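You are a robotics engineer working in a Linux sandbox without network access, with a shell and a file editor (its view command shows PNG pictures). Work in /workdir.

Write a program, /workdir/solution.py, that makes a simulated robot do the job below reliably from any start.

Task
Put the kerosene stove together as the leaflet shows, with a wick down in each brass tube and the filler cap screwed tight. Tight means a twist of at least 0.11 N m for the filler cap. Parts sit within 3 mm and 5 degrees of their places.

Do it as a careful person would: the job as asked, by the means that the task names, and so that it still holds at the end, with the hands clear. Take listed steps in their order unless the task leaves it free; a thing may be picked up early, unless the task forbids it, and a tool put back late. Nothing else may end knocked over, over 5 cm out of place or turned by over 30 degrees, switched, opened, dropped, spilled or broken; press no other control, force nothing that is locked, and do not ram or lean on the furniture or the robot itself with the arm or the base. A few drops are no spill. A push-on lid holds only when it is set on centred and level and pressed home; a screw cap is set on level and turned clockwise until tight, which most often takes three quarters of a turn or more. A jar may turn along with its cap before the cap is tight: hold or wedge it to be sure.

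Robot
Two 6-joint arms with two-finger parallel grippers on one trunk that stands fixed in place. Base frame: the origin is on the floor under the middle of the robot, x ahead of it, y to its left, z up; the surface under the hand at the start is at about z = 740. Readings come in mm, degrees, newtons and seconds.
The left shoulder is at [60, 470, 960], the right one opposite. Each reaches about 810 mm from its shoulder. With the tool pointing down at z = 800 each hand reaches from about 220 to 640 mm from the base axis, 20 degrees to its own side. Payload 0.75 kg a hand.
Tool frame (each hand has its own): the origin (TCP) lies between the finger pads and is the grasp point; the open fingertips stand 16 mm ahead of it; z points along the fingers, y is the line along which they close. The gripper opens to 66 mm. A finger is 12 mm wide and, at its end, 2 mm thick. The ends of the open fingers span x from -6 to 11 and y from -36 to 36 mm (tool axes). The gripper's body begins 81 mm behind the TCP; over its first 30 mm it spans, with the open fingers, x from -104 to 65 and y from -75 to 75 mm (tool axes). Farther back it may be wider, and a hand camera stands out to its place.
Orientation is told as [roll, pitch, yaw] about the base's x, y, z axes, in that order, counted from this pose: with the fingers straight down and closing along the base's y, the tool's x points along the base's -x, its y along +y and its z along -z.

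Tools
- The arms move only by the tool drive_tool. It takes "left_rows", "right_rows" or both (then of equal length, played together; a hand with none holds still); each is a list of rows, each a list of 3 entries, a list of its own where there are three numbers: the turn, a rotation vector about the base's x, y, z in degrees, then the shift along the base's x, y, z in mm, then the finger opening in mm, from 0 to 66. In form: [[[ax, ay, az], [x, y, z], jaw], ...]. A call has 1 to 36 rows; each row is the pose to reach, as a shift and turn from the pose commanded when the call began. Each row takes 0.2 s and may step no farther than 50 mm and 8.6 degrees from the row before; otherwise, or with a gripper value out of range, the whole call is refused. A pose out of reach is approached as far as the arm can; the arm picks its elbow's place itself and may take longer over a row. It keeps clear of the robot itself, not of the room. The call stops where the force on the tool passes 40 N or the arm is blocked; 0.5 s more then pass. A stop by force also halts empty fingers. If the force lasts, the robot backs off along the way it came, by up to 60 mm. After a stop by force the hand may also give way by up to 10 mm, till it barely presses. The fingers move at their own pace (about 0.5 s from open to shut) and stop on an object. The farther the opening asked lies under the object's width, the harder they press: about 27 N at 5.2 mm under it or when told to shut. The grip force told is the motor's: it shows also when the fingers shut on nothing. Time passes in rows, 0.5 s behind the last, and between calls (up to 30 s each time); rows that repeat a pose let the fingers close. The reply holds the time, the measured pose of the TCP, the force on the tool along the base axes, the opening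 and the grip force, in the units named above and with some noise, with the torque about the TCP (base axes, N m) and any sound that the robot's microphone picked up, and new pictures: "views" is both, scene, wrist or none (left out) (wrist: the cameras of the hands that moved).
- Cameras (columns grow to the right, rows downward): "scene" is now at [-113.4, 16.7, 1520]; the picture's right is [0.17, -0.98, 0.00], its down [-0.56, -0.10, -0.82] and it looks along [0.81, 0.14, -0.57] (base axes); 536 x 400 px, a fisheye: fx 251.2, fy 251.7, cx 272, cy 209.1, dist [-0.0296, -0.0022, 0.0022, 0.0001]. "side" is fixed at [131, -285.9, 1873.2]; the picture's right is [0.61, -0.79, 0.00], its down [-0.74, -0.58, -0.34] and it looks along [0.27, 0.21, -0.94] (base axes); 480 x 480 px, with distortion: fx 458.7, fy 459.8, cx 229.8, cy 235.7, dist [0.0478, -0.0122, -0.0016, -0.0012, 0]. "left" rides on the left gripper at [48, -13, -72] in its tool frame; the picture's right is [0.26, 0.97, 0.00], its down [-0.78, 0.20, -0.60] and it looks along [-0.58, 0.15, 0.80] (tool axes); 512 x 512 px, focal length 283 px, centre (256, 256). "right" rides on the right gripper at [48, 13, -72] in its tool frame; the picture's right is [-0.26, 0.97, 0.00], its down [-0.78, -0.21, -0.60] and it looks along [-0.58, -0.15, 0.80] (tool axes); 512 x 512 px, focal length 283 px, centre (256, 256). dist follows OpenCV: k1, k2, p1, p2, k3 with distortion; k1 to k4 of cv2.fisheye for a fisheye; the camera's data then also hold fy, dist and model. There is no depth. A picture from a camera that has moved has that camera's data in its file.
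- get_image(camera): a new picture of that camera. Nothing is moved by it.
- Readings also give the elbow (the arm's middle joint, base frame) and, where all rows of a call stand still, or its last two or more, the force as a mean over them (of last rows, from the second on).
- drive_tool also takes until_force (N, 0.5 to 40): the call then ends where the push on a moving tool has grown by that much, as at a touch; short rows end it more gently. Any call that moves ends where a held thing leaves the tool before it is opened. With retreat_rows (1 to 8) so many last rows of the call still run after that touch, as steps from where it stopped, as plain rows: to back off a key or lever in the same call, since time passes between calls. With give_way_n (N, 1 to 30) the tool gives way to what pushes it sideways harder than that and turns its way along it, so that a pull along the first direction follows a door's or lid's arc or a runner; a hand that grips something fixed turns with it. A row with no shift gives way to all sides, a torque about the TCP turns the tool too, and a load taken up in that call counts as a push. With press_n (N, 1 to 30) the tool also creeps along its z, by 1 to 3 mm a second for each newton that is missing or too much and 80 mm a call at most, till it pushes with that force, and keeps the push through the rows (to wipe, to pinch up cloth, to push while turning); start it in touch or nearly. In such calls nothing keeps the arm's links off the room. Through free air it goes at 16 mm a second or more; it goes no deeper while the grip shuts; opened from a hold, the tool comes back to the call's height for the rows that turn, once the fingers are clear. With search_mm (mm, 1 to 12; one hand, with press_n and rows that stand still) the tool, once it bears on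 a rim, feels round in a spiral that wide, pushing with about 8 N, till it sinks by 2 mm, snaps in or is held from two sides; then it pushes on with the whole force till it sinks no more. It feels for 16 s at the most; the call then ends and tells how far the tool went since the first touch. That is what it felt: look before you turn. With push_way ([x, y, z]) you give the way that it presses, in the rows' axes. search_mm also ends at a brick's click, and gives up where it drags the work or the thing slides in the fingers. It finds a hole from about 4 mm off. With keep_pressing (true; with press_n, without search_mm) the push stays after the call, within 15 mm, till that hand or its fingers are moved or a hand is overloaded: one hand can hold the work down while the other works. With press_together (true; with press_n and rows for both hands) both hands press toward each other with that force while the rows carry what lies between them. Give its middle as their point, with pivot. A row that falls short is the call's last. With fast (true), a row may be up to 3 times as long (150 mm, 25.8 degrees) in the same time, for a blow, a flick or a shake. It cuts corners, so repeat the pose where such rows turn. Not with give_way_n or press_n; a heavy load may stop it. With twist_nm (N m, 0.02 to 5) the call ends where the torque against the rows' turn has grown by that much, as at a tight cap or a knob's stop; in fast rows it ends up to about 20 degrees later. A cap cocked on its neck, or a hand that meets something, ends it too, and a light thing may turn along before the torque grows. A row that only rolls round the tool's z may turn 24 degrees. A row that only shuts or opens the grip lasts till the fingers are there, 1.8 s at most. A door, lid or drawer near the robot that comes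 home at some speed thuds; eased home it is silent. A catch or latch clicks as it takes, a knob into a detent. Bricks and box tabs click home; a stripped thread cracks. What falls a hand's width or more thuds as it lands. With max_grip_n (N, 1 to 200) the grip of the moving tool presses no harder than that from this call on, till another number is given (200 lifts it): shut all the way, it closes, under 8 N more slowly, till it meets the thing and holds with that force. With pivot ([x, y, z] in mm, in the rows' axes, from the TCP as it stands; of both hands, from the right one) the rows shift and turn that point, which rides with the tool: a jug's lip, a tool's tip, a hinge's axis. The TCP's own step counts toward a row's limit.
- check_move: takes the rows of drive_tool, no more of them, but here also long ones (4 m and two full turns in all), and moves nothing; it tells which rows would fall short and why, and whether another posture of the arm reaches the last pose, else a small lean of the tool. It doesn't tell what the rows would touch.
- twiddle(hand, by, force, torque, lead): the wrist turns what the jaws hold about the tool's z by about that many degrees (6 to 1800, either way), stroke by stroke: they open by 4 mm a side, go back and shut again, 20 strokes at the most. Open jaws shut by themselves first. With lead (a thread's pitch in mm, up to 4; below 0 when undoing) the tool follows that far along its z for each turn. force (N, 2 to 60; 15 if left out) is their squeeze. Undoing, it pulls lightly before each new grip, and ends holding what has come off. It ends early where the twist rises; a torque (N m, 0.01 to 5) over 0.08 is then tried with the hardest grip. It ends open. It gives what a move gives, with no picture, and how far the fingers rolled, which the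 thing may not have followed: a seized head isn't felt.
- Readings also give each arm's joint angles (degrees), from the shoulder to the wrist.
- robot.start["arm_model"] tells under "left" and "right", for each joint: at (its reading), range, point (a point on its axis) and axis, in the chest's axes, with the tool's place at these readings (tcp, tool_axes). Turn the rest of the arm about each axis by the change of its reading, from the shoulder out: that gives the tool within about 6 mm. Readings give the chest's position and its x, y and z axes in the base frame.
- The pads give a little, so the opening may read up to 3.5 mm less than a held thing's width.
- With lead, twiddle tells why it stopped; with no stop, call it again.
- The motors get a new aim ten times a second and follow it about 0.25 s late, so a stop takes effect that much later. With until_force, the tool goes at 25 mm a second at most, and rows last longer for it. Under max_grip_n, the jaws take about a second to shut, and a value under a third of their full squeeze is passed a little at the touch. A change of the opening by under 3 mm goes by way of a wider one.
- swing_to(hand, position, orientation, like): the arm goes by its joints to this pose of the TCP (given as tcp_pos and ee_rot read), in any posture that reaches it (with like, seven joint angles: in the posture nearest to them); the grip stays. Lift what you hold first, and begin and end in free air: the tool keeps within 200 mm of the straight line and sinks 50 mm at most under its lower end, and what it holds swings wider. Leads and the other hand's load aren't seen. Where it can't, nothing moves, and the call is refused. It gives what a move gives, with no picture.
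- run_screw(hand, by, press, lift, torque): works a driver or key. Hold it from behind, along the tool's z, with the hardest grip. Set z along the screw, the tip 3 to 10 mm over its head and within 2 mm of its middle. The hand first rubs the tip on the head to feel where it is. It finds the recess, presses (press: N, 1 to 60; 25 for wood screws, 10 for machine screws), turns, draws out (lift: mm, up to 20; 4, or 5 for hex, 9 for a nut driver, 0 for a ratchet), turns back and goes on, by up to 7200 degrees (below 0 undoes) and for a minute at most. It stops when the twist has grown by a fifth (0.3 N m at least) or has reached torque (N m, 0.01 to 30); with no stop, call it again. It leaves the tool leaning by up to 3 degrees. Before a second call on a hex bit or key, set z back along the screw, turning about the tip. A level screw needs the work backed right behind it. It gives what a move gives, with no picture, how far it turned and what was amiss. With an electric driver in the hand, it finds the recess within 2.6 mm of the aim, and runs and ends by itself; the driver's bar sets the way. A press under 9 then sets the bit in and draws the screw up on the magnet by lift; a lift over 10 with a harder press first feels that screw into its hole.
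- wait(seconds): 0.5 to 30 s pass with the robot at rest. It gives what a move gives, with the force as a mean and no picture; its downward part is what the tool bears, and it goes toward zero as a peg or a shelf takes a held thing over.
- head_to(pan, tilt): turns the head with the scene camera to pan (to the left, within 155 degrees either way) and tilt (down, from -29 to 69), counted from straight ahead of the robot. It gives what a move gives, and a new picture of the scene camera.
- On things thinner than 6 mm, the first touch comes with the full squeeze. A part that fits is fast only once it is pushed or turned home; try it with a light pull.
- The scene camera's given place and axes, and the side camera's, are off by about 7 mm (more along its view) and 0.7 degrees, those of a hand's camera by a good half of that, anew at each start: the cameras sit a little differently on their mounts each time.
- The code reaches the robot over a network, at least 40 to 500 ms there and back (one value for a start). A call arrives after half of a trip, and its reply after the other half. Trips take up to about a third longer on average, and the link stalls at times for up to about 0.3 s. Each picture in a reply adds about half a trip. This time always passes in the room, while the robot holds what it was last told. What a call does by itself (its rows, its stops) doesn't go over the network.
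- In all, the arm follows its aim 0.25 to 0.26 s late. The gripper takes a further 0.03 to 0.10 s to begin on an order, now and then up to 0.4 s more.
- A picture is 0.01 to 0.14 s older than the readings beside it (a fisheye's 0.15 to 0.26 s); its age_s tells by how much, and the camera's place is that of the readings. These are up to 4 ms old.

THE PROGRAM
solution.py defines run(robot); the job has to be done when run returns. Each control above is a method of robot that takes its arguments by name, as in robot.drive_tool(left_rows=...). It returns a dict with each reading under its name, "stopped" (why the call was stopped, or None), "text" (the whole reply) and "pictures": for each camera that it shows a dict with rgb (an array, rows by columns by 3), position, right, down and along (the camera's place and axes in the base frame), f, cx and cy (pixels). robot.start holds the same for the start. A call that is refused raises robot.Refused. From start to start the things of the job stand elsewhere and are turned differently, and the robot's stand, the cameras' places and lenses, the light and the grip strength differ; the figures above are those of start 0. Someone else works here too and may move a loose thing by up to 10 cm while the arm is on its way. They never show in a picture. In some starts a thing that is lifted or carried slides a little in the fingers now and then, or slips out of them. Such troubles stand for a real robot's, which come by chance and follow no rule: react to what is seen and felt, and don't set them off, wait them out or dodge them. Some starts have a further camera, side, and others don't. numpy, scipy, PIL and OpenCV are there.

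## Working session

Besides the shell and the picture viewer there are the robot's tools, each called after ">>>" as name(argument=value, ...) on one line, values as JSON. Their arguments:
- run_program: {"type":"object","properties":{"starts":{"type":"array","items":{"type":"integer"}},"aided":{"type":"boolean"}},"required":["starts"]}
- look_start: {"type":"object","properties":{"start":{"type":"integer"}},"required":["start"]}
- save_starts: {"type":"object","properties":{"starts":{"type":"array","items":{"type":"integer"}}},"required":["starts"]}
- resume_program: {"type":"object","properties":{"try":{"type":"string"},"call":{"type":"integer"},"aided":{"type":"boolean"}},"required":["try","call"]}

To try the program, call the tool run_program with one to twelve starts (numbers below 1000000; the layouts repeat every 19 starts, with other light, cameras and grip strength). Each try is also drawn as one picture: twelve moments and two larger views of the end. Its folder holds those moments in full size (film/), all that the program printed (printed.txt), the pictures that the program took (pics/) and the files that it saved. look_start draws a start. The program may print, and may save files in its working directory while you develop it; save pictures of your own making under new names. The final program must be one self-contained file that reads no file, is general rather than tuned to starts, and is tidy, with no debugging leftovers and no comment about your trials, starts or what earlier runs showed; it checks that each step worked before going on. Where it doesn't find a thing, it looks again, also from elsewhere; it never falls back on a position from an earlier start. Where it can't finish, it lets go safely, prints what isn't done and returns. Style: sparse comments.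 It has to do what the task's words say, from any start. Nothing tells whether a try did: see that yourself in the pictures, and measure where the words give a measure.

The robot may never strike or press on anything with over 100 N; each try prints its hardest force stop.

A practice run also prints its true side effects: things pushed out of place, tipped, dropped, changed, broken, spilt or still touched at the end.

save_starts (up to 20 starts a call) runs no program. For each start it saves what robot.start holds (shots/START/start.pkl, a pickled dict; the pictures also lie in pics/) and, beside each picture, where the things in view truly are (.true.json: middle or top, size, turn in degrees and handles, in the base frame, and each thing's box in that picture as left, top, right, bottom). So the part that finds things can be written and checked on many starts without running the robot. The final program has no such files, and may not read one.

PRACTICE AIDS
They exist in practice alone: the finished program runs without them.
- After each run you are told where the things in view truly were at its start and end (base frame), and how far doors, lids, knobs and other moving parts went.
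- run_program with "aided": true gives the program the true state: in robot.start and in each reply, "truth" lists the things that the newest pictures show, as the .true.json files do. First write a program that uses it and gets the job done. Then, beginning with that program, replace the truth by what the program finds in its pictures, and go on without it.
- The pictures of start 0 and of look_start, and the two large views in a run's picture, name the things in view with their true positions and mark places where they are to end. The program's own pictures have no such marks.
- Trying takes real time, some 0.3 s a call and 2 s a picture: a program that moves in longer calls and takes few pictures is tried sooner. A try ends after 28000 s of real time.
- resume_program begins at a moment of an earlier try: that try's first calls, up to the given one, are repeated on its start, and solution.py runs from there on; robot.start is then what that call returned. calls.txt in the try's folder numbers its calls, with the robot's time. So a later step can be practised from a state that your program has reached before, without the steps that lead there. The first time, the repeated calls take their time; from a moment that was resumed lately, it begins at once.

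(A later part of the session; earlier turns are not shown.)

>>> run_program(starts=[100,101,102,103,104,105,106,107,108,109,110,111])

```text
start 100: the program ran to its end; ended at 1635 s after 645 calls; force stops 0; side effects: none; picture: runs/026_start100/film.png
truly, at the start (base frame, mm): stove tank middle [463.0, -77.0, 841.0], turned -91.0 degrees; stove wick middle [295.0, 216.0, 774.0], turned -75.0 degrees; stove wick middle [304.0, 181.0, 774.0], turned -75.0 degrees; stove wick middle [314.0, 146.0, 774.0], turned -75.0 degrees; stove wick middle [334.0, 226.0, 774.0], turned -75.0 degrees; stove wick middle [343.0, 191.0, 774.0], turned -75.0 degrees; stove wick middle [352.0, 156.0, 774.0], turned -75.0 degrees; narrow pierced sleeve middle [290.0, -87.0, 776.0], turned 165.0 degrees; wide pierced sleeve middle [519.0, 331.0, 778.0], turned 11.0 degrees; heat shield middle [553.0, 129.0, 786.0], turned -94.0 degrees; pan support middle [487.0, -348.0, 751.0], turned 166.0 degrees; filler cap middle [303.0, 83.0, 748.0], turned -156.0 degrees; wick block middle [324.0, 186.0, 753.0], turned -75.0 degrees; leaflet middle [739.0, -80.0, 873.0], turned -90.0 degrees
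truly, at the end (base frame, mm): stove tank middle [460.0, -79.0, 841.0], turned -90.0 degrees; stove wick middle [430.0, -97.0, 840.0], turned -52.0 degrees; stove wick middle [460.0, -46.0, 840.0], turned -49.0 degrees; stove wick middle [490.0, -63.0, 840.0], turned -100.0 degrees; stove wick middle [460.0, -114.0, 840.0], turned -39.0 degrees; stove wick middle [430.0, -62.0, 840.0], turned -81.0 degrees; stove wick middle [489.0, -96.0, 840.0], turned -50.0 degrees; narrow pierced sleeve middle [459.0, -79.0, 868.0], turned 145.0 degrees; wide pierced sleeve middle [459.0, -80.0, 870.0], turned 50.0 degrees; heat shield middle [459.0, -80.0, 878.0], turned -39.0 degrees; pan support middle [472.0, -80.0, 941.0], turned -90.0 degrees; filler cap middle [368.0, -79.0, 807.0], turned 139.0 degrees; steaming tube middle [455.0, 560.0, 802.0], turned -90.0 degrees; tube cap middle [344.0, 486.0, 755.0], turned -90.0 degrees; tube cap middle [332.0, 578.0, 755.0], turned -90.0 degrees; tube cap middle [320.0, 670.0, 755.0], turned -90.0 degrees
Trouble: the left arm was stopped: stopped in row 8 (left hand): the held thing left the tool; the commanded pose is now the measured one
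The stove is put together.

start 101: the program ran to its end; ended at 1575 s after 611 calls; force stops 0; side effects: none; picture: runs/026_start101/film.png
truly, at the start (base frame, mm): stove tank middle [516.0, -168.0, 841.0], turned -63.0 degrees; stove wick middle [376.0, 97.0, 774.0], turned -92.0 degrees; stove wick middle [375.0, 61.0, 774.0], turned -92.0 degrees; stove wick middle [374.0, 25.0, 774.0], turned -92.0 degrees; stove wick middle [416.0, 96.0, 774.0], turned -92.0 degrees; stove wick middle [415.0, 60.0, 774.0], turned -92.0 degrees; stove wick middle [414.0, 24.0, 774.0], turned -92.0 degrees; narrow pierced sleeve middle [333.0, -386.0, 776.0], turned 78.0 degrees; wide pierced sleeve middle [381.0, 308.0, 778.0], turned -64.0 degrees; heat shield middle [539.0, 111.0, 786.0], turned -28.0 degrees; pan support middle [645.0, -459.0, 751.0], turned -85.0 degrees; filler cap middle [405.0, 186.0, 748.0], turned -143.0 degrees; wick block middle [395.0, 60.0, 753.0], turned -92.0 degrees; tube cap middle [394.0, 436.0, 755.0], turned -90.0 degrees
truly, at the end (base frame, mm): stove tank middle [522.0, -171.0, 841.0], turned -60.0 degrees; stove wick middle [539.0, -200.0, 840.0], turned -154.0 degrees; stove wick middle [556.0, -171.0, 840.0], turned -127.0 degrees; stove wick middle [488.0, -171.0, 840.0], turned -116.0 degrees; stove wick middle [506.0, -142.0, 840.0], turned -98.0 degrees; stove wick middle [539.0, -141.0, 840.0], turned -135.0 degrees; stove wick middle [506.0, -201.0, 840.0], turned -121.0 degrees; narrow pierced sleeve middle [522.0, -172.0, 868.0], turned 58.0 degrees; wide pierced sleeve middle [522.0, -172.0, 870.0], turned -74.0 degrees; heat shield middle [521.0, -171.0, 878.0], turned 47.0 degrees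; pan support middle [533.0, -165.0, 941.0], turned -59.0 degrees; filler cap middle [443.0, -218.0, 807.0], turned 117.0 degrees; steaming tube middle [505.0, 510.0, 802.0], turned -90.0 degrees; tube cap middle [382.0, 528.0, 755.0], turned -90.0 degrees; tube cap middle [394.0, 436.0, 755.0], turned -90.0 degrees; tube cap middle [370.0, 620.0, 755.0], turned -90.0 degrees
Trouble: the filler cap is not where it was
The stove is put together.

start 102: the program ran to its end; ended at 1678 s after 623 calls; force stops 0; side effects: none; picture: runs/026_start102/film.png
truly, at the start (base frame, mm): stove tank middle [542.0, -93.0, 841.0], turned -84.0 degrees; stove wick middle [451.0, 235.0, 774.0], turned -117.0 degrees; stove wick middle [435.0, 203.0, 774.0], turned -117.0 degrees; stove wick middle [418.0, 171.0, 774.0], turned -117.0 degrees; stove wick middle [487.0, 217.0, 774.0], turned -117.0 degrees; stove wick middle [470.0, 185.0, 774.0], turned -117.0 degrees; stove wick middle [454.0, 153.0, 774.0], turned -117.0 degrees; narrow pierced sleeve middle [355.0, 40.0, 776.0], turned -27.0 degrees; wide pierced sleeve middle [635.0, 262.0, 778.0], turned 12.0 degrees; heat shield middle [610.0, 125.0, 786.0], turned -90.0 degrees; pan support middle [540.0, -354.0, 751.0], turned 18.0 degrees; filler cap middle [368.0, -210.0, 748.0], turned 116.0 degrees; wick block middle [452.0, 194.0, 753.0], turned -117.0 degrees; tube cap middle [394.0, 486.0, 755.0], turned -90.0 degrees
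truly, at the end (base frame, mm): stove tank middle [484.0, -30.0, 841.0], turned -107.0 degrees; stove wick middle [462.0, -6.0, 840.0], turned -74.0 degrees; stove wick middle [475.0, -63.0, 840.0], turned -110.0 degrees; stove wick middle [507.0, -55.0, 840.0], turned -147.0 degrees; stove wick middle [518.0, -23.0, 840.0], turned -157.0 degrees; stove wick middle [452.0, -37.0, 840.0], turned -146.0 degrees; stove wick middle [495.0, 2.0, 840.0], turned -4.0 degrees; narrow pierced sleeve middle [484.0, -31.0, 868.0], turned -98.0 degrees; wide pierced sleeve middle [483.0, -31.0, 870.0], turned -18.0 degrees; heat shield middle [484.0, -30.0, 878.0], turned -111.0 degrees; pan support middle [481.0, -18.0, 941.0], turned 13.0 degrees; filler cap middle [396.0, -4.0, 807.0], turned 59.0 degrees; tube cap middle [382.0, 578.0, 755.0], turned -90.0 degrees; tube cap middle [394.0, 486.0, 755.0], turned -90.0 degrees; steaming tube middle [505.0, 560.0, 802.0], turned -90.0 degrees; tube cap middle [370.0, 670.0, 755.0], turned -90.0 degrees
Trouble: the left arm was stopped: stopped in row 7 (left hand): the held thing left the tool; the commanded pose is now the measured one
Trouble: the wide sleeve is not where it was
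The stove is put together.

start 103: the program ran to its end; ended at 1260 s after 535 calls; force stops 0; side effects: none; picture: runs/026_start103/film.png
truly, at the start (base frame, mm): stove tank middle [481.0, -24.0, 841.0], turned -89.0 degrees; stove wick middle [322.0, 229.0, 774.0], turned -97.0 degrees; stove wick middle [317.0, 194.0, 774.0], turned -97.0 degrees; stove wick middle [313.0, 158.0, 774.0], turned -97.0 degrees; stove wick middle [361.0, 225.0, 774.0], turned -97.0 degrees; stove wick middle [357.0, 189.0, 774.0], turned -97.0 degrees; stove wick middle [353.0, 153.0, 774.0], turned -97.0 degrees; narrow pierced sleeve middle [286.0, -147.0, 776.0], turned 13.0 degrees; wide pierced sleeve middle [532.0, 337.0, 778.0], turned 98.0 degrees; heat shield middle [560.0, 175.0, 786.0], turned -90.0 degrees; pan support middle [485.0, -292.0, 751.0], turned 173.0 degrees; filler cap middle [272.0, -48.0, 748.0], turned 25.0 degrees; wick block middle [337.0, 191.0, 753.0], turned -97.0 degrees; tube cap middle [344.0, 536.0, 755.0], turned -90.0 degrees; steaming tube middle [455.0, 610.0, 802.0], turned -90.0 degrees; steaming tube middle [560.0, 580.0, 802.0], turned -90.0 degrees
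truly, at the end (base frame, mm): stove tank middle [478.0, -28.0, 841.0], turned -87.0 degrees; stove wick middle [480.0, -62.0, 840.0], turned -138.0 degrees; stove wick middle [447.0, -13.0, 840.0], turned -78.0 degrees; stove wick middle [507.0, -10.0, 840.0], turned -127.0 degrees; stove wick middle [508.0, -44.0, 840.0], turned -38.0 degrees; stove wick middle [449.0, -47.0, 840.0], turned -146.0 degrees; stove wick middle [476.0, 5.0, 840.0], turned -46.0 degrees; narrow pierced sleeve middle [477.0, -28.0, 868.0], turned -44.0 degrees; wide pierced sleeve middle [477.0, -28.0, 870.0], turned 18.0 degrees; heat shield middle [477.0, -29.0, 878.0], turned -148.0 degrees; pan support middle [471.0, -40.0, 941.0], turned 153.0 degrees; filler cap middle [386.0, -33.0, 807.0], turned 133.0 degrees; steaming tube middle [455.0, 610.0, 802.0], turned -90.0 degrees; tube cap middle [344.0, 536.0, 755.0], turned -90.0 degrees; tube cap middle [332.0, 628.0, 755.0], turned -90.0 degrees; steaming tube middle [560.0, 580.0, 802.0], turned -90.0 degrees
The stove is put together.

start 104: the program ran to its end; ended at 1650 s after 619 calls; force stops 0; side effects: none; picture: runs/026_start104/film.png
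truly, at the start (base frame, mm): stove tank middle [501.0, -93.0, 841.0], turned -178.0 degrees; stove wick middle [404.0, 178.0, 774.0], turned -92.0 degrees; stove wick middle [403.0, 142.0, 774.0], turned -92.0 degrees; stove wick middle [401.0, 106.0, 774.0], turned -92.0 degrees; stove wick middle [444.0, 177.0, 774.0], turned -92.0 degrees; stove wick middle [443.0, 141.0, 774.0], turned -92.0 degrees; stove wick middle [441.0, 105.0, 774.0], turned -92.0 degrees; narrow pierced sleeve middle [317.0, 1.0, 776.0], turned -74.0 degrees; wide pierced sleeve middle [506.0, 351.0, 778.0], turned 158.0 degrees; heat shield middle [576.0, 161.0, 786.0], turned -86.0 degrees; pan support middle [572.0, -382.0, 751.0], turned -92.0 degrees; filler cap middle [449.0, 244.0, 748.0], turned -114.0 degrees; wick block middle [423.0, 141.0, 753.0], turned -92.0 degrees
truly, at the end (base frame, mm): stove tank middle [502.0, -91.0, 841.0], turned -179.0 degrees; stove wick middle [518.0, -62.0, 840.0], turned -81.0 degrees; stove wick middle [468.0, -92.0, 840.0], turned -127.0 degrees; stove wick middle [519.0, -120.0, 840.0], turned -156.0 degrees; stove wick middle [484.0, -63.0, 840.0], turned -98.0 degrees; stove wick middle [485.0, -121.0, 840.0], turned -148.0 degrees; stove wick middle [535.0, -90.0, 840.0], turned -112.0 degrees; narrow pierced sleeve middle [502.0, -92.0, 868.0], turned -92.0 degrees; wide pierced sleeve middle [501.0, -91.0, 870.0], turned 121.0 degrees; heat shield middle [502.0, -91.0, 878.0], turned -81.0 degrees; pan support middle [512.0, -85.0, 941.0], turned -59.0 degrees; filler cap middle [499.0, 1.0, 807.0], turned -117.0 degrees; steaming tube middle [505.0, 560.0, 802.0], turned -90.0 degrees; tube cap middle [394.0, 486.0, 755.0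], turned -90.0 degrees; tube cap middle [382.0, 578.0, 755.0], turned -90.0 degrees; tube cap middle [370.0, 670.0, 755.0], turned -90.0 degrees
The stove is put together.

start 105: the program ran to its end; ended at 1861 s after 635 calls; force stops 0; side effects: none; picture: runs/026_start105/film.png
truly, at the start (base frame, mm): stove tank middle [525.0, -80.0, 841.0], turned -90.0 degrees; stove wick middle [349.0, 178.0, 774.0], turned -89.0 degrees; stove wick middle [349.0, 142.0, 774.0], turned -89.0 degrees; stove wick middle [350.0, 106.0, 774.0], turned -89.0 degrees; stove wick middle [389.0, 178.0, 774.0], turned -89.0 degrees; stove wick middle [389.0, 142.0, 774.0], turned -89.0 degrees; stove wick middle [390.0, 106.0, 774.0], turned -89.0 degrees; narrow pierced sleeve middle [323.0, -315.0, 776.0], turned 147.0 degrees; wide pierced sleeve middle [404.0, 299.0, 778.0], turned 52.0 degrees; heat shield middle [610.0, 125.0, 786.0], turned -90.0 degrees; pan support middle [488.0, -349.0, 751.0], turned -172.0 degrees; filler cap middle [463.0, 105.0, 748.0], turned 120.0 degrees; wick block middle [369.0, 142.0, 753.0], turned -89.0 degrees; tube cap middle [394.0, 486.0, 755.0], turned -90.0 degrees
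truly, at the end (base frame, mm): stove tank middle [519.0, -82.0, 841.0], turned -89.0 degrees; stove wick middle [490.0, -99.0, 840.0], turned -138.0 degrees; stove wick middle [549.0, -64.0, 840.0], turned -130.0 degrees; stove wick middle [549.0, -98.0, 840.0], turned -119.0 degrees; stove wick middle [490.0, -66.0, 840.0], turned -112.0 degrees; stove wick middle [519.0, -48.0, 840.0], turned -112.0 degrees; stove wick middle [519.0, -116.0, 840.0], turned -169.0 degrees; narrow pierced sleeve middle [519.0, -82.0, 868.0], turned 121.0 degrees; wide pierced sleeve middle [518.0, -82.0, 870.0], turned 7.0 degrees; heat shield middle [518.0, -81.0, 878.0], turned -72.0 degrees; pan support middle [532.0, -82.0, 941.0], turned -89.0 degrees; filler cap middle [427.0, -83.0, 807.0], turned -177.0 degrees; steaming tube middle [505.0, 560.0, 802.0], turned -90.0 degrees; tube cap middle [394.0, 486.0, 755.0], turned -90.0 degrees; tube cap middle [382.0, 578.0, 755.0], turned -90.0 degrees; tube cap middle [370.0, 670.0, 755.0], turned -90.0 degrees
Trouble: the narrow sleeve is not where it was
The stove is put together.

start 106: the program ran to its end; ended at 1446 s after 601 calls; force stops 0; side effects: none; picture: runs/026_start106/film.png
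truly, at the start (base frame, mm): stove tank middle [497.0, 29.0, 841.0], turned -83.0 degrees; stove wick middle [299.0, 315.0, 774.0], turned -109.0 degrees; stove wick middle [288.0, 281.0, 774.0], turned -109.0 degrees; stove wick middle [276.0, 247.0, 774.0], turned -109.0 degrees; stove wick middle [337.0, 302.0, 774.0], turned -109.0 degrees; stove wick middle [325.0, 268.0, 774.0], turned -109.0 degrees; stove wick middle [314.0, 234.0, 774.0], turned -109.0 degrees; narrow pierced sleeve middle [301.0, -115.0, 776.0], turned -28.0 degrees; wide pierced sleeve middle [365.0, 474.0, 778.0], turned -72.0 degrees; heat shield middle [502.0, 270.0, 786.0], turned 72.0 degrees; pan support middle [398.0, -280.0, 751.0], turned 1.0 degrees; filler cap middle [293.0, 57.0, 748.0], turned 42.0 degrees; wick block middle [307.0, 274.0, 753.0], turned -109.0 degrees; steaming tube middle [455.0, 660.0, 802.0], turned -90.0 degrees; tube cap middle [344.0, 586.0, 755.0], turned -90.0 degrees; steaming tube middle [560.0, 630.0, 802.0], turned -90.0 degrees
truly, at the end (base frame, mm): stove tank middle [496.0, 29.0, 841.0], turned -83.0 degrees; stove wick middle [469.0, 8.0, 840.0], turned -164.0 degrees; stove wick middle [501.0, -5.0, 840.0], turned -164.0 degrees; stove wick middle [528.0, 15.0, 840.0], turned -153.0 degrees; stove wick middle [492.0, 62.0, 840.0], turned -72.0 degrees; stove wick middle [465.0, 41.0, 840.0], turned -142.0 degrees; stove wick middle [524.0, 49.0, 840.0], turned -113.0 degrees; narrow pierced sleeve middle [496.0, 29.0, 868.0], turned -2.0 degrees; wide pierced sleeve middle [495.0, 29.0, 870.0], turned -155.0 degrees; heat shield middle [496.0, 28.0, 878.0], turned 5.0 degrees; pan support middle [491.0, 18.0, 941.0], turned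 157.0 degrees; filler cap middle [405.0, 18.0, 807.0], turned 81.0 degrees; tube cap middle [344.0, 586.0, 755.0], turned -90.0 degrees; steaming tube middle [455.0, 660.0, 802.0], turned -90.0 degrees; tube cap middle [332.0, 678.0, 755.0], turned -90.0 degrees; steaming tube middle [560.0, 630.0, 802.0], turned -90.0 degrees
Trouble: the filler cap is not where it was
Trouble: the right arm was stopped: stopped in row 11 (right hand): the held thing left the tool; the commanded pose is now the measured one
The stove is put together.

start 107: the program ran to its end; ended at 1406 s after 580 calls; force stops 0; side effects: none; picture: runs/026_start107/film.png
truly, at the start (base frame, mm): stove tank middle [507.0, 17.0, 841.0], turned -87.0 degrees; stove wick middle [325.0, 323.0, 774.0], turned -89.0 degrees; stove wick middle [326.0, 287.0, 774.0], turned -89.0 degrees; stove wick middle [326.0, 251.0, 774.0], turned -89.0 degrees; stove wick middle [365.0, 324.0, 774.0], turned -89.0 degrees; stove wick middle [366.0, 288.0, 774.0], turned -89.0 degrees; stove wick middle [366.0, 252.0, 774.0], turned -89.0 degrees; narrow pierced sleeve middle [330.0, -78.0, 776.0], turned -95.0 degrees; wide pierced sleeve middle [522.0, 455.0, 778.0], turned -92.0 degrees; heat shield middle [515.0, 254.0, 786.0], turned -114.0 degrees; pan support middle [431.0, -249.0, 751.0], turned -168.0 degrees; filler cap middle [274.0, 187.0, 748.0], turned 153.0 degrees; wick block middle [346.0, 288.0, 753.0], turned -89.0 degrees; leaflet middle [739.0, 20.0, 873.0], turned -90.0 degrees; tube cap middle [344.0, 586.0, 755.0], turned -90.0 degrees
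truly, at the end (base frame, mm): stove tank middle [506.0, 19.0, 841.0], turned -89.0 degrees; stove wick middle [506.0, 53.0, 840.0], turned -51.0 degrees; stove wick middle [507.0, -15.0, 840.0], turned -63.0 degrees; stove wick middle [476.0, 35.0, 840.0], turned -8.0 degrees; stove wick middle [536.0, 2.0, 840.0], turned -50.0 degrees; stove wick middle [536.0, 37.0, 840.0], turned -32.0 degrees; stove wick middle [477.0, 1.0, 840.0], turned -62.0 degrees; narrow pierced sleeve middle [506.0, 20.0, 868.0], turned -63.0 degrees; wide pierced sleeve middle [506.0, 18.0, 870.0], turned -174.0 degrees; heat shield middle [506.0, 20.0, 878.0], turned -77.0 degrees; pan support middle [518.0, 19.0, 941.0], turned -89.0 degrees; filler cap middle [414.0, 17.0, 807.0], turned -115.0 degrees; tube cap middle [344.0, 586.0, 755.0], turned -90.0 degrees; steaming tube middle [455.0, 660.0, 802.0], turned -90.0 degrees; tube cap middle [332.0, 678.0, 755.0], turned -90.0 degrees; steaming tube middle [560.0, 630.0, 802.0], turned -90.0 degrees
The stove is put together.

start 108: the program ran to its end; ended at 1533 s after 634 calls; force stops 0; side effects: none; picture: runs/026_start108/film.png
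truly, at the start (base frame, mm): stove tank middle [567.0, -18.0, 841.0], turned -93.0 degrees; stove wick middle [460.0, 269.0, 774.0], turned -127.0 degrees; stove wick middle [439.0, 240.0, 774.0], turned -127.0 degrees; stove wick middle [417.0, 211.0, 774.0], turned -127.0 degrees; stove wick middle [492.0, 245.0, 774.0], turned -127.0 degrees; stove wick middle [471.0, 216.0, 774.0], turned -127.0 degrees; stove wick middle [449.0, 187.0, 774.0], turned -127.0 degrees; narrow pierced sleeve middle [370.0, -254.0, 776.0], turned 67.0 degrees; wide pierced sleeve middle [469.0, 380.0, 778.0], turned -127.0 degrees; heat shield middle [619.0, 201.0, 786.0], turned 61.0 degrees; pan support middle [610.0, -279.0, 751.0], turned 10.0 degrees; filler cap middle [369.0, -19.0, 748.0], turned -100.0 degrees; wick block middle [455.0, 228.0, 753.0], turned -127.0 degrees; tube cap middle [444.0, 536.0, 755.0], turned -90.0 degrees; steaming tube middle [555.0, 610.0, 802.0], turned -90.0 degrees; tube cap middle [432.0, 628.0, 755.0], turned -90.0 degrees
truly, at the end (base frame, mm): stove tank middle [445.0, -19.0, 841.0], turned -118.0 degrees; stove wick middle [463.0, -48.0, 840.0], turned 175.0 degrees; stove wick middle [411.0, -21.0, 840.0], turned -179.0 degrees; stove wick middle [427.0, 10.0, 840.0], turned -169.0 degrees; stove wick middle [461.0, 12.0, 840.0], turned -68.0 degrees; stove wick middle [479.0, -18.0, 840.0], turned 176.0 degrees; stove wick middle [429.0, -50.0, 840.0], turned 114.0 degrees; narrow pierced sleeve middle [445.0, -18.0, 868.0], turned 49.0 degrees; wide pierced sleeve middle [445.0, -18.0, 870.0], turned 161.0 degrees; heat shield middle [445.0, -19.0, 878.0], turned 66.0 degrees; pan support middle [443.0, -6.0, 941.0],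 turned 2.0 degrees; filler cap middle [363.0, 24.0, 807.0], turned -166.0 degrees; tube cap middle [444.0, 536.0, 755.0], turned -90.0 degrees; tube cap middle [432.0, 628.0, 755.0], turned -90.0 degrees; steaming tube middle [555.0, 610.0, 802.0], turned -90.0 degrees; tube cap middle [420.0, 720.0, 755.0], turned -90.0 degrees
Trouble: the narrow sleeve does not go down into its place
The stove is put together.

start 109: the program ran to its end; ended at 1359 s after 545 calls; force stops 0; side effects: none; picture: runs/026_start109/film.png
truly, at the start (base frame, mm): stove tank middle [451.0, -37.0, 841.0], turned -88.0 degrees; stove wick middle [303.0, 196.0, 774.0], turned -63.0 degrees; stove wick middle [320.0, 164.0, 774.0], turned -63.0 degrees; stove wick middle [336.0, 132.0, 774.0], turned -63.0 degrees; stove wick middle [339.0, 215.0, 774.0], turned -63.0 degrees; stove wick middle [355.0, 182.0, 774.0], turned -63.0 degrees; stove wick middle [372.0, 150.0, 774.0], turned -63.0 degrees; narrow pierced sleeve middle [283.0, -12.0, 776.0], turned 17.0 degrees; wide pierced sleeve middle [518.0, 328.0, 778.0], turned -12.0 degrees; heat shield middle [499.0, 187.0, 786.0], turned -88.0 degrees; pan support middle [479.0, -300.0, 751.0], turned 55.0 degrees; filler cap middle [284.0, 67.0, 748.0], turned 110.0 degrees; wick block middle [338.0, 173.0, 753.0], turned -63.0 degrees; leaflet middle [739.0, -30.0, 873.0], turned -90.0 degrees
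truly, at the end (base frame, mm): stove tank middle [447.0, -40.0, 841.0], turned -87.0 degrees; stove wick middle [419.0, -59.0, 840.0], turned -106.0 degrees; stove wick middle [449.0, -74.0, 840.0], turned -139.0 degrees; stove wick middle [478.0, -55.0, 840.0], turned -96.0 degrees; stove wick middle [476.0, -22.0, 840.0], turned -6.0 degrees; stove wick middle [417.0, -25.0, 840.0], turned -56.0 degrees; stove wick middle [446.0, -6.0, 840.0], turned -27.0 degrees; narrow pierced sleeve middle [447.0, -41.0, 868.0], turned 9.0 degrees; wide pierced sleeve middle [447.0, -39.0, 870.0], turned -57.0 degrees; heat shield middle [446.0, -40.0, 878.0], turned -150.0 degrees; pan support middle [442.0, -52.0, 941.0], turned 153.0 degrees; filler cap middle [355.0, -45.0, 807.0], turned 62.0 degrees; steaming tube middle [455.0, 610.0, 802.0], turned -90.0 degrees; tube cap middle [344.0, 536.0, 755.0], turned -90.0 degrees; tube cap middle [332.0, 628.0, 755.0], turned -90.0 degrees; steaming tube middle [560.0, 580.0, 802.0], turned -90.0 degrees
Trouble: the wide sleeve is not where it was
The stove is put together.

start 110: the program ran to its end; ended at 1470 s after 534 calls; force stops 0; side effects: none; picture: runs/026_start110/film.png
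truly, at the start (base frame, mm): stove tank middle [418.0, -77.0, 841.0], turned -86.0 degrees; stove wick middle [323.0, 180.0, 774.0], turned -117.0 degrees; stove wick middle [307.0, 148.0, 774.0], turned -117.0 degrees; stove wick middle [291.0, 116.0, 774.0], turned -117.0 degrees; stove wick middle [359.0, 162.0, 774.0], turned -117.0 degrees; stove wick middle [343.0, 130.0, 774.0], turned -117.0 degrees; stove wick middle [327.0, 98.0, 774.0], turned -117.0 degrees; narrow pierced sleeve middle [404.0, -257.0, 776.0], turned -60.0 degrees; wide pierced sleeve middle [448.0, 253.0, 778.0], turned 87.0 degrees; heat shield middle [510.0, 125.0, 786.0], turned -90.0 degrees; pan support middle [502.0, -412.0, 751.0], turned 173.0 degrees; filler cap middle [305.0, -380.0, 748.0], turned -1.0 degrees; wick block middle [325.0, 139.0, 753.0], turned -117.0 degrees; steaming tube middle [510.0, 530.0, 802.0], turned -90.0 degrees; tube cap middle [294.0, 486.0, 755.0], turned -90.0 degrees; leaflet middle [689.0, -80.0, 873.0], turned -90.0 degrees
truly, at the end (base frame, mm): stove tank middle [417.0, -79.0, 841.0], turned -84.0 degrees; stove wick middle [389.0, -100.0, 840.0], turned -163.0 degrees; stove wick middle [445.0, -59.0, 840.0], turned -134.0 degrees; stove wick middle [448.0, -93.0, 840.0], turned -146.0 degrees; stove wick middle [385.0, -65.0, 840.0], turned -166.0 degrees; stove wick middle [413.0, -45.0, 840.0], turned -133.0 degrees; stove wick middle [420.0, -113.0, 840.0], turned 156.0 degrees; narrow pierced sleeve middle [416.0, -79.0, 868.0], turned -164.0 degrees; wide pierced sleeve middle [416.0, -79.0, 870.0], turned 5.0 degrees; heat shield middle [416.0, -80.0, 878.0], turned -163.0 degrees; pan support middle [411.0, -91.0, 941.0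], turned 156.0 degrees; filler cap middle [325.0, -88.0, 807.0], turned 169.0 degrees; steaming tube middle [405.0, 560.0, 802.0], turned -90.0 degrees; steaming tube middle [510.0, 530.0, 802.0], turned -90.0 degrees; tube cap middle [294.0, 486.0, 755.0], turned -90.0 degrees; tube cap middle [282.0, 578.0, 755.0], turned -90.0 degrees
The stove is put together.

start 111: the program ran to its end; ended at 289 s after 72 calls; force stops 0; side effects: none; picture: runs/026_start111/film.png
truly, at the start (base frame, mm): stove tank middle [478.0, -130.0, 841.0], turned 89.0 degrees; stove wick middle [282.0, 109.0, 774.0], turned -91.0 degrees; stove wick middle [281.0, 73.0, 774.0], turned -91.0 degrees; stove wick middle [281.0, 37.0, 774.0], turned -91.0 degrees; stove wick middle [322.0, 108.0, 774.0], turned -91.0 degrees; stove wick middle [321.0, 72.0, 774.0], turned -91.0 degrees; stove wick middle [321.0, 36.0, 774.0], turned -91.0 degrees; narrow pierced sleeve middle [310.0, -130.0, 776.0], turned -107.0 degrees; wide pierced sleeve middle [448.0, 253.0, 778.0], turned -72.0 degrees; heat shield middle [658.0, 183.0, 786.0], turned -90.0 degrees; pan support middle [479.0, -390.0, 751.0], turned -135.0 degrees; filler cap middle [451.0, 33.0, 748.0], turned -158.0 degrees; wick block middle [301.0, 73.0, 753.0], turned -91.0 degrees; leaflet middle [732.0, -144.0, 873.0], turned -90.0 degrees; tube cap middle [344.0, 436.0, 755.0], turned -90.0 degrees; steaming tube middle [455.0, 510.0, 802.0], turned -90.0 degrees
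truly, at the end (base frame, mm): stove tank middle [494.0, -156.0, 841.0], turned 90.0 degrees; stove wick middle [282.0, 109.0, 774.0], turned -91.0 degrees; stove wick middle [281.0, 73.0, 774.0], turned -91.0 degrees; stove wick middle [281.0, 37.0, 774.0], turned -91.0 degrees; stove wick middle [322.0, 108.0, 774.0], turned -91.0 degrees; stove wick middle [321.0, 72.0, 774.0], turned -91.0 degrees; stove wick middle [321.0, 36.0, 774.0], turned -91.0 degrees; narrow pierced sleeve middle [310.0, -130.0, 776.0], turned -107.0 degrees; wide pierced sleeve middle [448.0, 253.0, 778.0], turned -72.0 degrees; heat shield middle [658.0, 183.0, 786.0], turned -90.0 degrees; pan support middle [479.0, -390.0, 751.0], turned -135.0 degrees; filler cap middle [451.0, 33.0, 748.0], turned -158.0 degrees; steaming tube middle [455.0, 510.0, 802.0], turned -90.0 degrees; tube cap middle [332.0, 528.0, 755.0], turned -90.0 degrees; tube cap middle [344.0, 436.0, 755.0], turned -90.0 degrees; tube cap middle [320.0, 620.0, 755.0], turned -90.0 degrees
Trouble: the filler cap is out of reach
Trouble: the filler cap is out of reach
Trouble: the filler cap is out of reach
Trouble: the filler cap is out of reach
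Trouble: the filler cap is out of reach
Trouble: the filler cap is out of reach
Trouble: the filler cap is out of reach
Trouble: the filler cap is out of reach
Trouble: the filler cap is out of reach
Trouble: the filler cap is out of reach
Not done: screw the filler cap tight; put in the wicks; put in the narrow sleeve; put in the wide sleeve; put in the heat shield; put in the pan support
```

```bash
cd /workdir && cat dev/lg.sh && tail -60 runs/026_start111/log.txt | cut -c1-200; cat tmp/sp_tank.txt
```

```text
#!/bin/bash
# dev/lg.sh run from to
awk -v a=$2 -v b=$3 '{n=substr($1,2)+0; if(n>=a&&n<=b)print}' /workdir/runs/$1/log.txt | sed 's/  */ /g; s/\[ /[/g; s/-0\. /0 /g; s/ 0\. / 0 /g; s/-0\.\]/0]/g'
[21]   = recognize True [ 323.1 -126.9  740. ] y-0 
[21] FIND filler cap .
[24]   see filler cap NO 0.41/0 n54 [-0.   0.  -0.1 -6.5 -0.3  0.1]
[24]   = recognize False [465.5  39.6 740. ] y-0 
[30]   see filler cap NO 0.40/0 n54 [ 0.   0.  -0.1 -6.8  2.4 -0. ]
[30]   = recognize False [466.7  36.9 740. ] y-0 
[32]   see filler cap NO 0.06/4 n54 [ 0.1  0.   0.8 -6.4 29.8  0.1]
[32]   = recognize False [604.  561.6 740. ] y1 
[35]   see filler cap NO 0.08/5 n54 [ 0.  -0.   0.8 -1.4 34.3  0. ]
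[35]   = recognize False [ 512.8 -293.3  740. ] y1 
[40]   see filler cap NO 0.40/0 n54 [ 0.   0.  -0.1 -8.9  0.7 -0. ]
[40]   = recognize False [465.8  36.3 740. ] y-0 
[43]   see filler cap NO 0.16/0 n53 [-0.   0.1  0.2 -8.7  2.7 -0.5]
[43]   = recognize False [749.7 -23.1 740. ] y0 
[45]   see filler cap NO 0.19/0 n54 [-0.  -0.  -0.1  5.8 -3.5  0.2]
[45]   = recognize False [ 681.7 -240.5  740. ] y-0 
[49]   see filler cap ok 0.52/5 n39 [ -0.1   0.2  -0.1 -30.8 -15.3  -1. ]
[49]   = recognize True [ 633.9 -141.7  740. ] y-0 
[49] CALIBRATE right
[51]   see heat shield ok 0.82/2 n134 [-0.1  0.2 -1.5 11.3 -9.7 -1.4]
[51]   see wick block ok 0.75/4 n176 [ 0.  -0.1 -2.2 -4.2  3.2 -0.9]
[51]   see pan support ok 0.60/4 n126 [-0.1  0.  -0.2 -1.2 -6.  -0.1]
[51]   see tank NO 0.17/1 n515 [ 0.   0.  -0.1 -1.1  1.3  0. ]
[51] FIND tank
[55]   see tank ok 0.73/1 n509 [ 0.1  0.  -0.  -6.6  5.5  0.4]
[55]   = recognize True [ 501.6 -149.5  740. ] y1 
[57]   see heat shield ok 0.72/1 n178 [-0.1  0.3  0.1 -3.3 -0.3 -2. ]
[57]   see pan support NO 0.43/0 n55 [ 0.  -0.  -0.1  0.7  0.1 -0. ]
[57]   see wide sleeve ok 0.83/1 n54 [ 0.  -0.   0.2 -2.1 -0.6  0.1]
[57]   see narrow sleeve ok 0.78/2 n81 [ 0.  -0.1  0.3  1.6 -2.9 -0.6]
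[57]   see tank ok 0.72/2 n507 [-0.  -0.1  0.1 -0.1  1.9  0.1]
[59]   = calibrate_mount True [-0.2 -0.2 -0.1 -1.  -0.7 -7.2]
[59]   see pan support ok 0.60/1 n217 [-0.   0.  -0.1  1.3 -0.3  0.4]
[59]   see tank ok 0.75/1 n502 [-0.  -0.   0.  -0.4  0.8  0.1]
[61]   see heat shield ok 0.81/1 n47 [-0.1  0.1 -0.  -0.  -0.8 -1.1]
[61]   see pan support ok 0.57/1 n90 [-0.   0.   0.  -0.1 -0.7 -0.4]
[61]   see tank ok 0.74/2 n490 [ 0.1 -0.1 -0.   0.3 -0.3 -0.1]
[61] CALIBRATE left
[64]   see pan support ok 0.51/0 n82 [ 0.   0.2  0.2 -1.7 -1.   1.2]
[64]   see tank ok 0.54/3 n476 [-0.1  0.2  0.1 -0.6  1.6  0.8]
[66]   see heat shield ok 0.62/2 n91 [-0.2  0.2 -0.5  1.  -4.9 -2.5]
[66]   see pan support ok 0.52/4 n167 [-0.3 -0.5 -0.3  3.6  0.7 -4.3]
[66]   see tank ok 0.46/7 n404 [-0.1 -0.2  0.1 -0.6 -0.  -0.3]
[68]   = calibrate_mount True [-0.1 -0.1 -0.3  1.4 -1.4 -1.9]
[68]   see pan support NO 0.35/2 n115 [-0.2  0.   0.4 -2.2 -3.3 -1.3]
[68]   see narrow sleeve NO 0.47/2 n81 [-0.1 -0.2  0.3  2.1 -1.6 -0.5]
[68]   see tank ok 0.51/8 n436 [-0.4 -0.2  0.3  2.3  1.5  2.4]
[70]   see pan support NO 0.38/0 n114 [ 0.  -0.   0.1 -0.4 -0.5 -0.1]
[70]   see tank ok 0.57/1 n375 [ 0.2  0.  -0.1 -0.   0.3 -1.1]
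[70] RECOVER
[71] RECOVER
[71] RECOVER
[71] RECOVER
[71] RECOVER
[71] RECOVER
[71] RECOVER
[71] RECOVER
[71] RECOVER
[71] WITHDRAW
[72] END cpu 61 turned 0 289.4
 0 tank (393,-146) | | r10 (r20/60) | r15 r25 l45 r25 r35 r25 | r0 | l0S(385,30)>r0 | l0S(430,60)>r25 | r0  50 
 1 tank (447,-61) | | l30 (l30/60) | l35 r35 l45 l25 r25 r25 | r15 | l35 | l35 | r0  39 
 2 tank (559,-9) | | l30 TOW75 (l30/50) | l35 l35 l15 l25 l25 l15 | l25 | l25 | l35 | r0S(310,-60)>l25  41 
 3 tank (608,-145) | | l0S(325,0)>r10 (r30/60) | r35 r25 r35 r35 r25 r25 | r35 | l0S(475,45)>r35 | l15S(490,30)>r35 | r25  174 
 4 tank (462,-29) | | r0S(325,0)>l20 (l30/40) | l35 r35 l25 l25 l35 l35 | r25 | l35 | l35 | r25  53 
 5 tank (513,-69) | | r20 (r30/60) | r35 r45 r35 l45 r35 r45 | r25 | l0S(310,0)>r25 | l0S(310,0)>r25 | r25  122 
 6 tank (578,-165) | | l0S(325,0)>r0 (r20/60) | r35 r25 r25 r15 r25 r15 | r25 | l0S(325,-60)>r25 | l0S(325,-75)>r25 | r25  114 
 7 tank (589,-144) | | r0 (r20/60) | TOW90 TOW105 l35 l45 l35 l45 l45 TOW45 l45 | r25 | l35 | l35 | r25  33 
 8 tank (427,-8) | | r0 (l30/60) | l35 l25 l25 l15 l15 l15 | r15 | l25 | l25 | r12  34 
 9 tank (456,-139) | | l30 (l30/50) | r45 l45 r35 r45 l45 r35 | r0 | l0S(325,0)>r0 | l0S(325,15)>r0 | r0  56 
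10 tank (475,-127) | | l0S(310,15)>r0 (r20/60) | r35 r25 l45 r45 r35 r45 | r15 | l0S(325,0)>r0 | l25S(310,0)>r0 | r0  81 
11 tank (550,33) | | l20 (r30/60) | l35 l25 l45 l25 l45 l35 | l35 | l35 | l35 | TOW120 r25  34 
12 tank (570,-17) | | l30 (l30/50) | l45 l45 TOW120 l35 l35 l35 l35 | l35 | l35 | l35 | r0S(310,-60)>l25  47 
14 tank (414,-98) | | r10 (r20/60) | l45 l35 l45 l25 l35 r35 | r0 | l35 | l0S(475,90)>r35 | r0  58 
15 tank (339,-79) | | r0 (r30/60) | l15 l15 l25 r25 r25 l25 | r0 | l25 | l35 | r0  71 
16 tank (530,-128) | | TOW75 l10S(295,-45)>r10 TOW60 (r0/40) | r25 r25 r15 r0 r15 r15 | r0 | l0S(295,-75)>r0 | l25S(295,-75)>r0 | r0  97 
```

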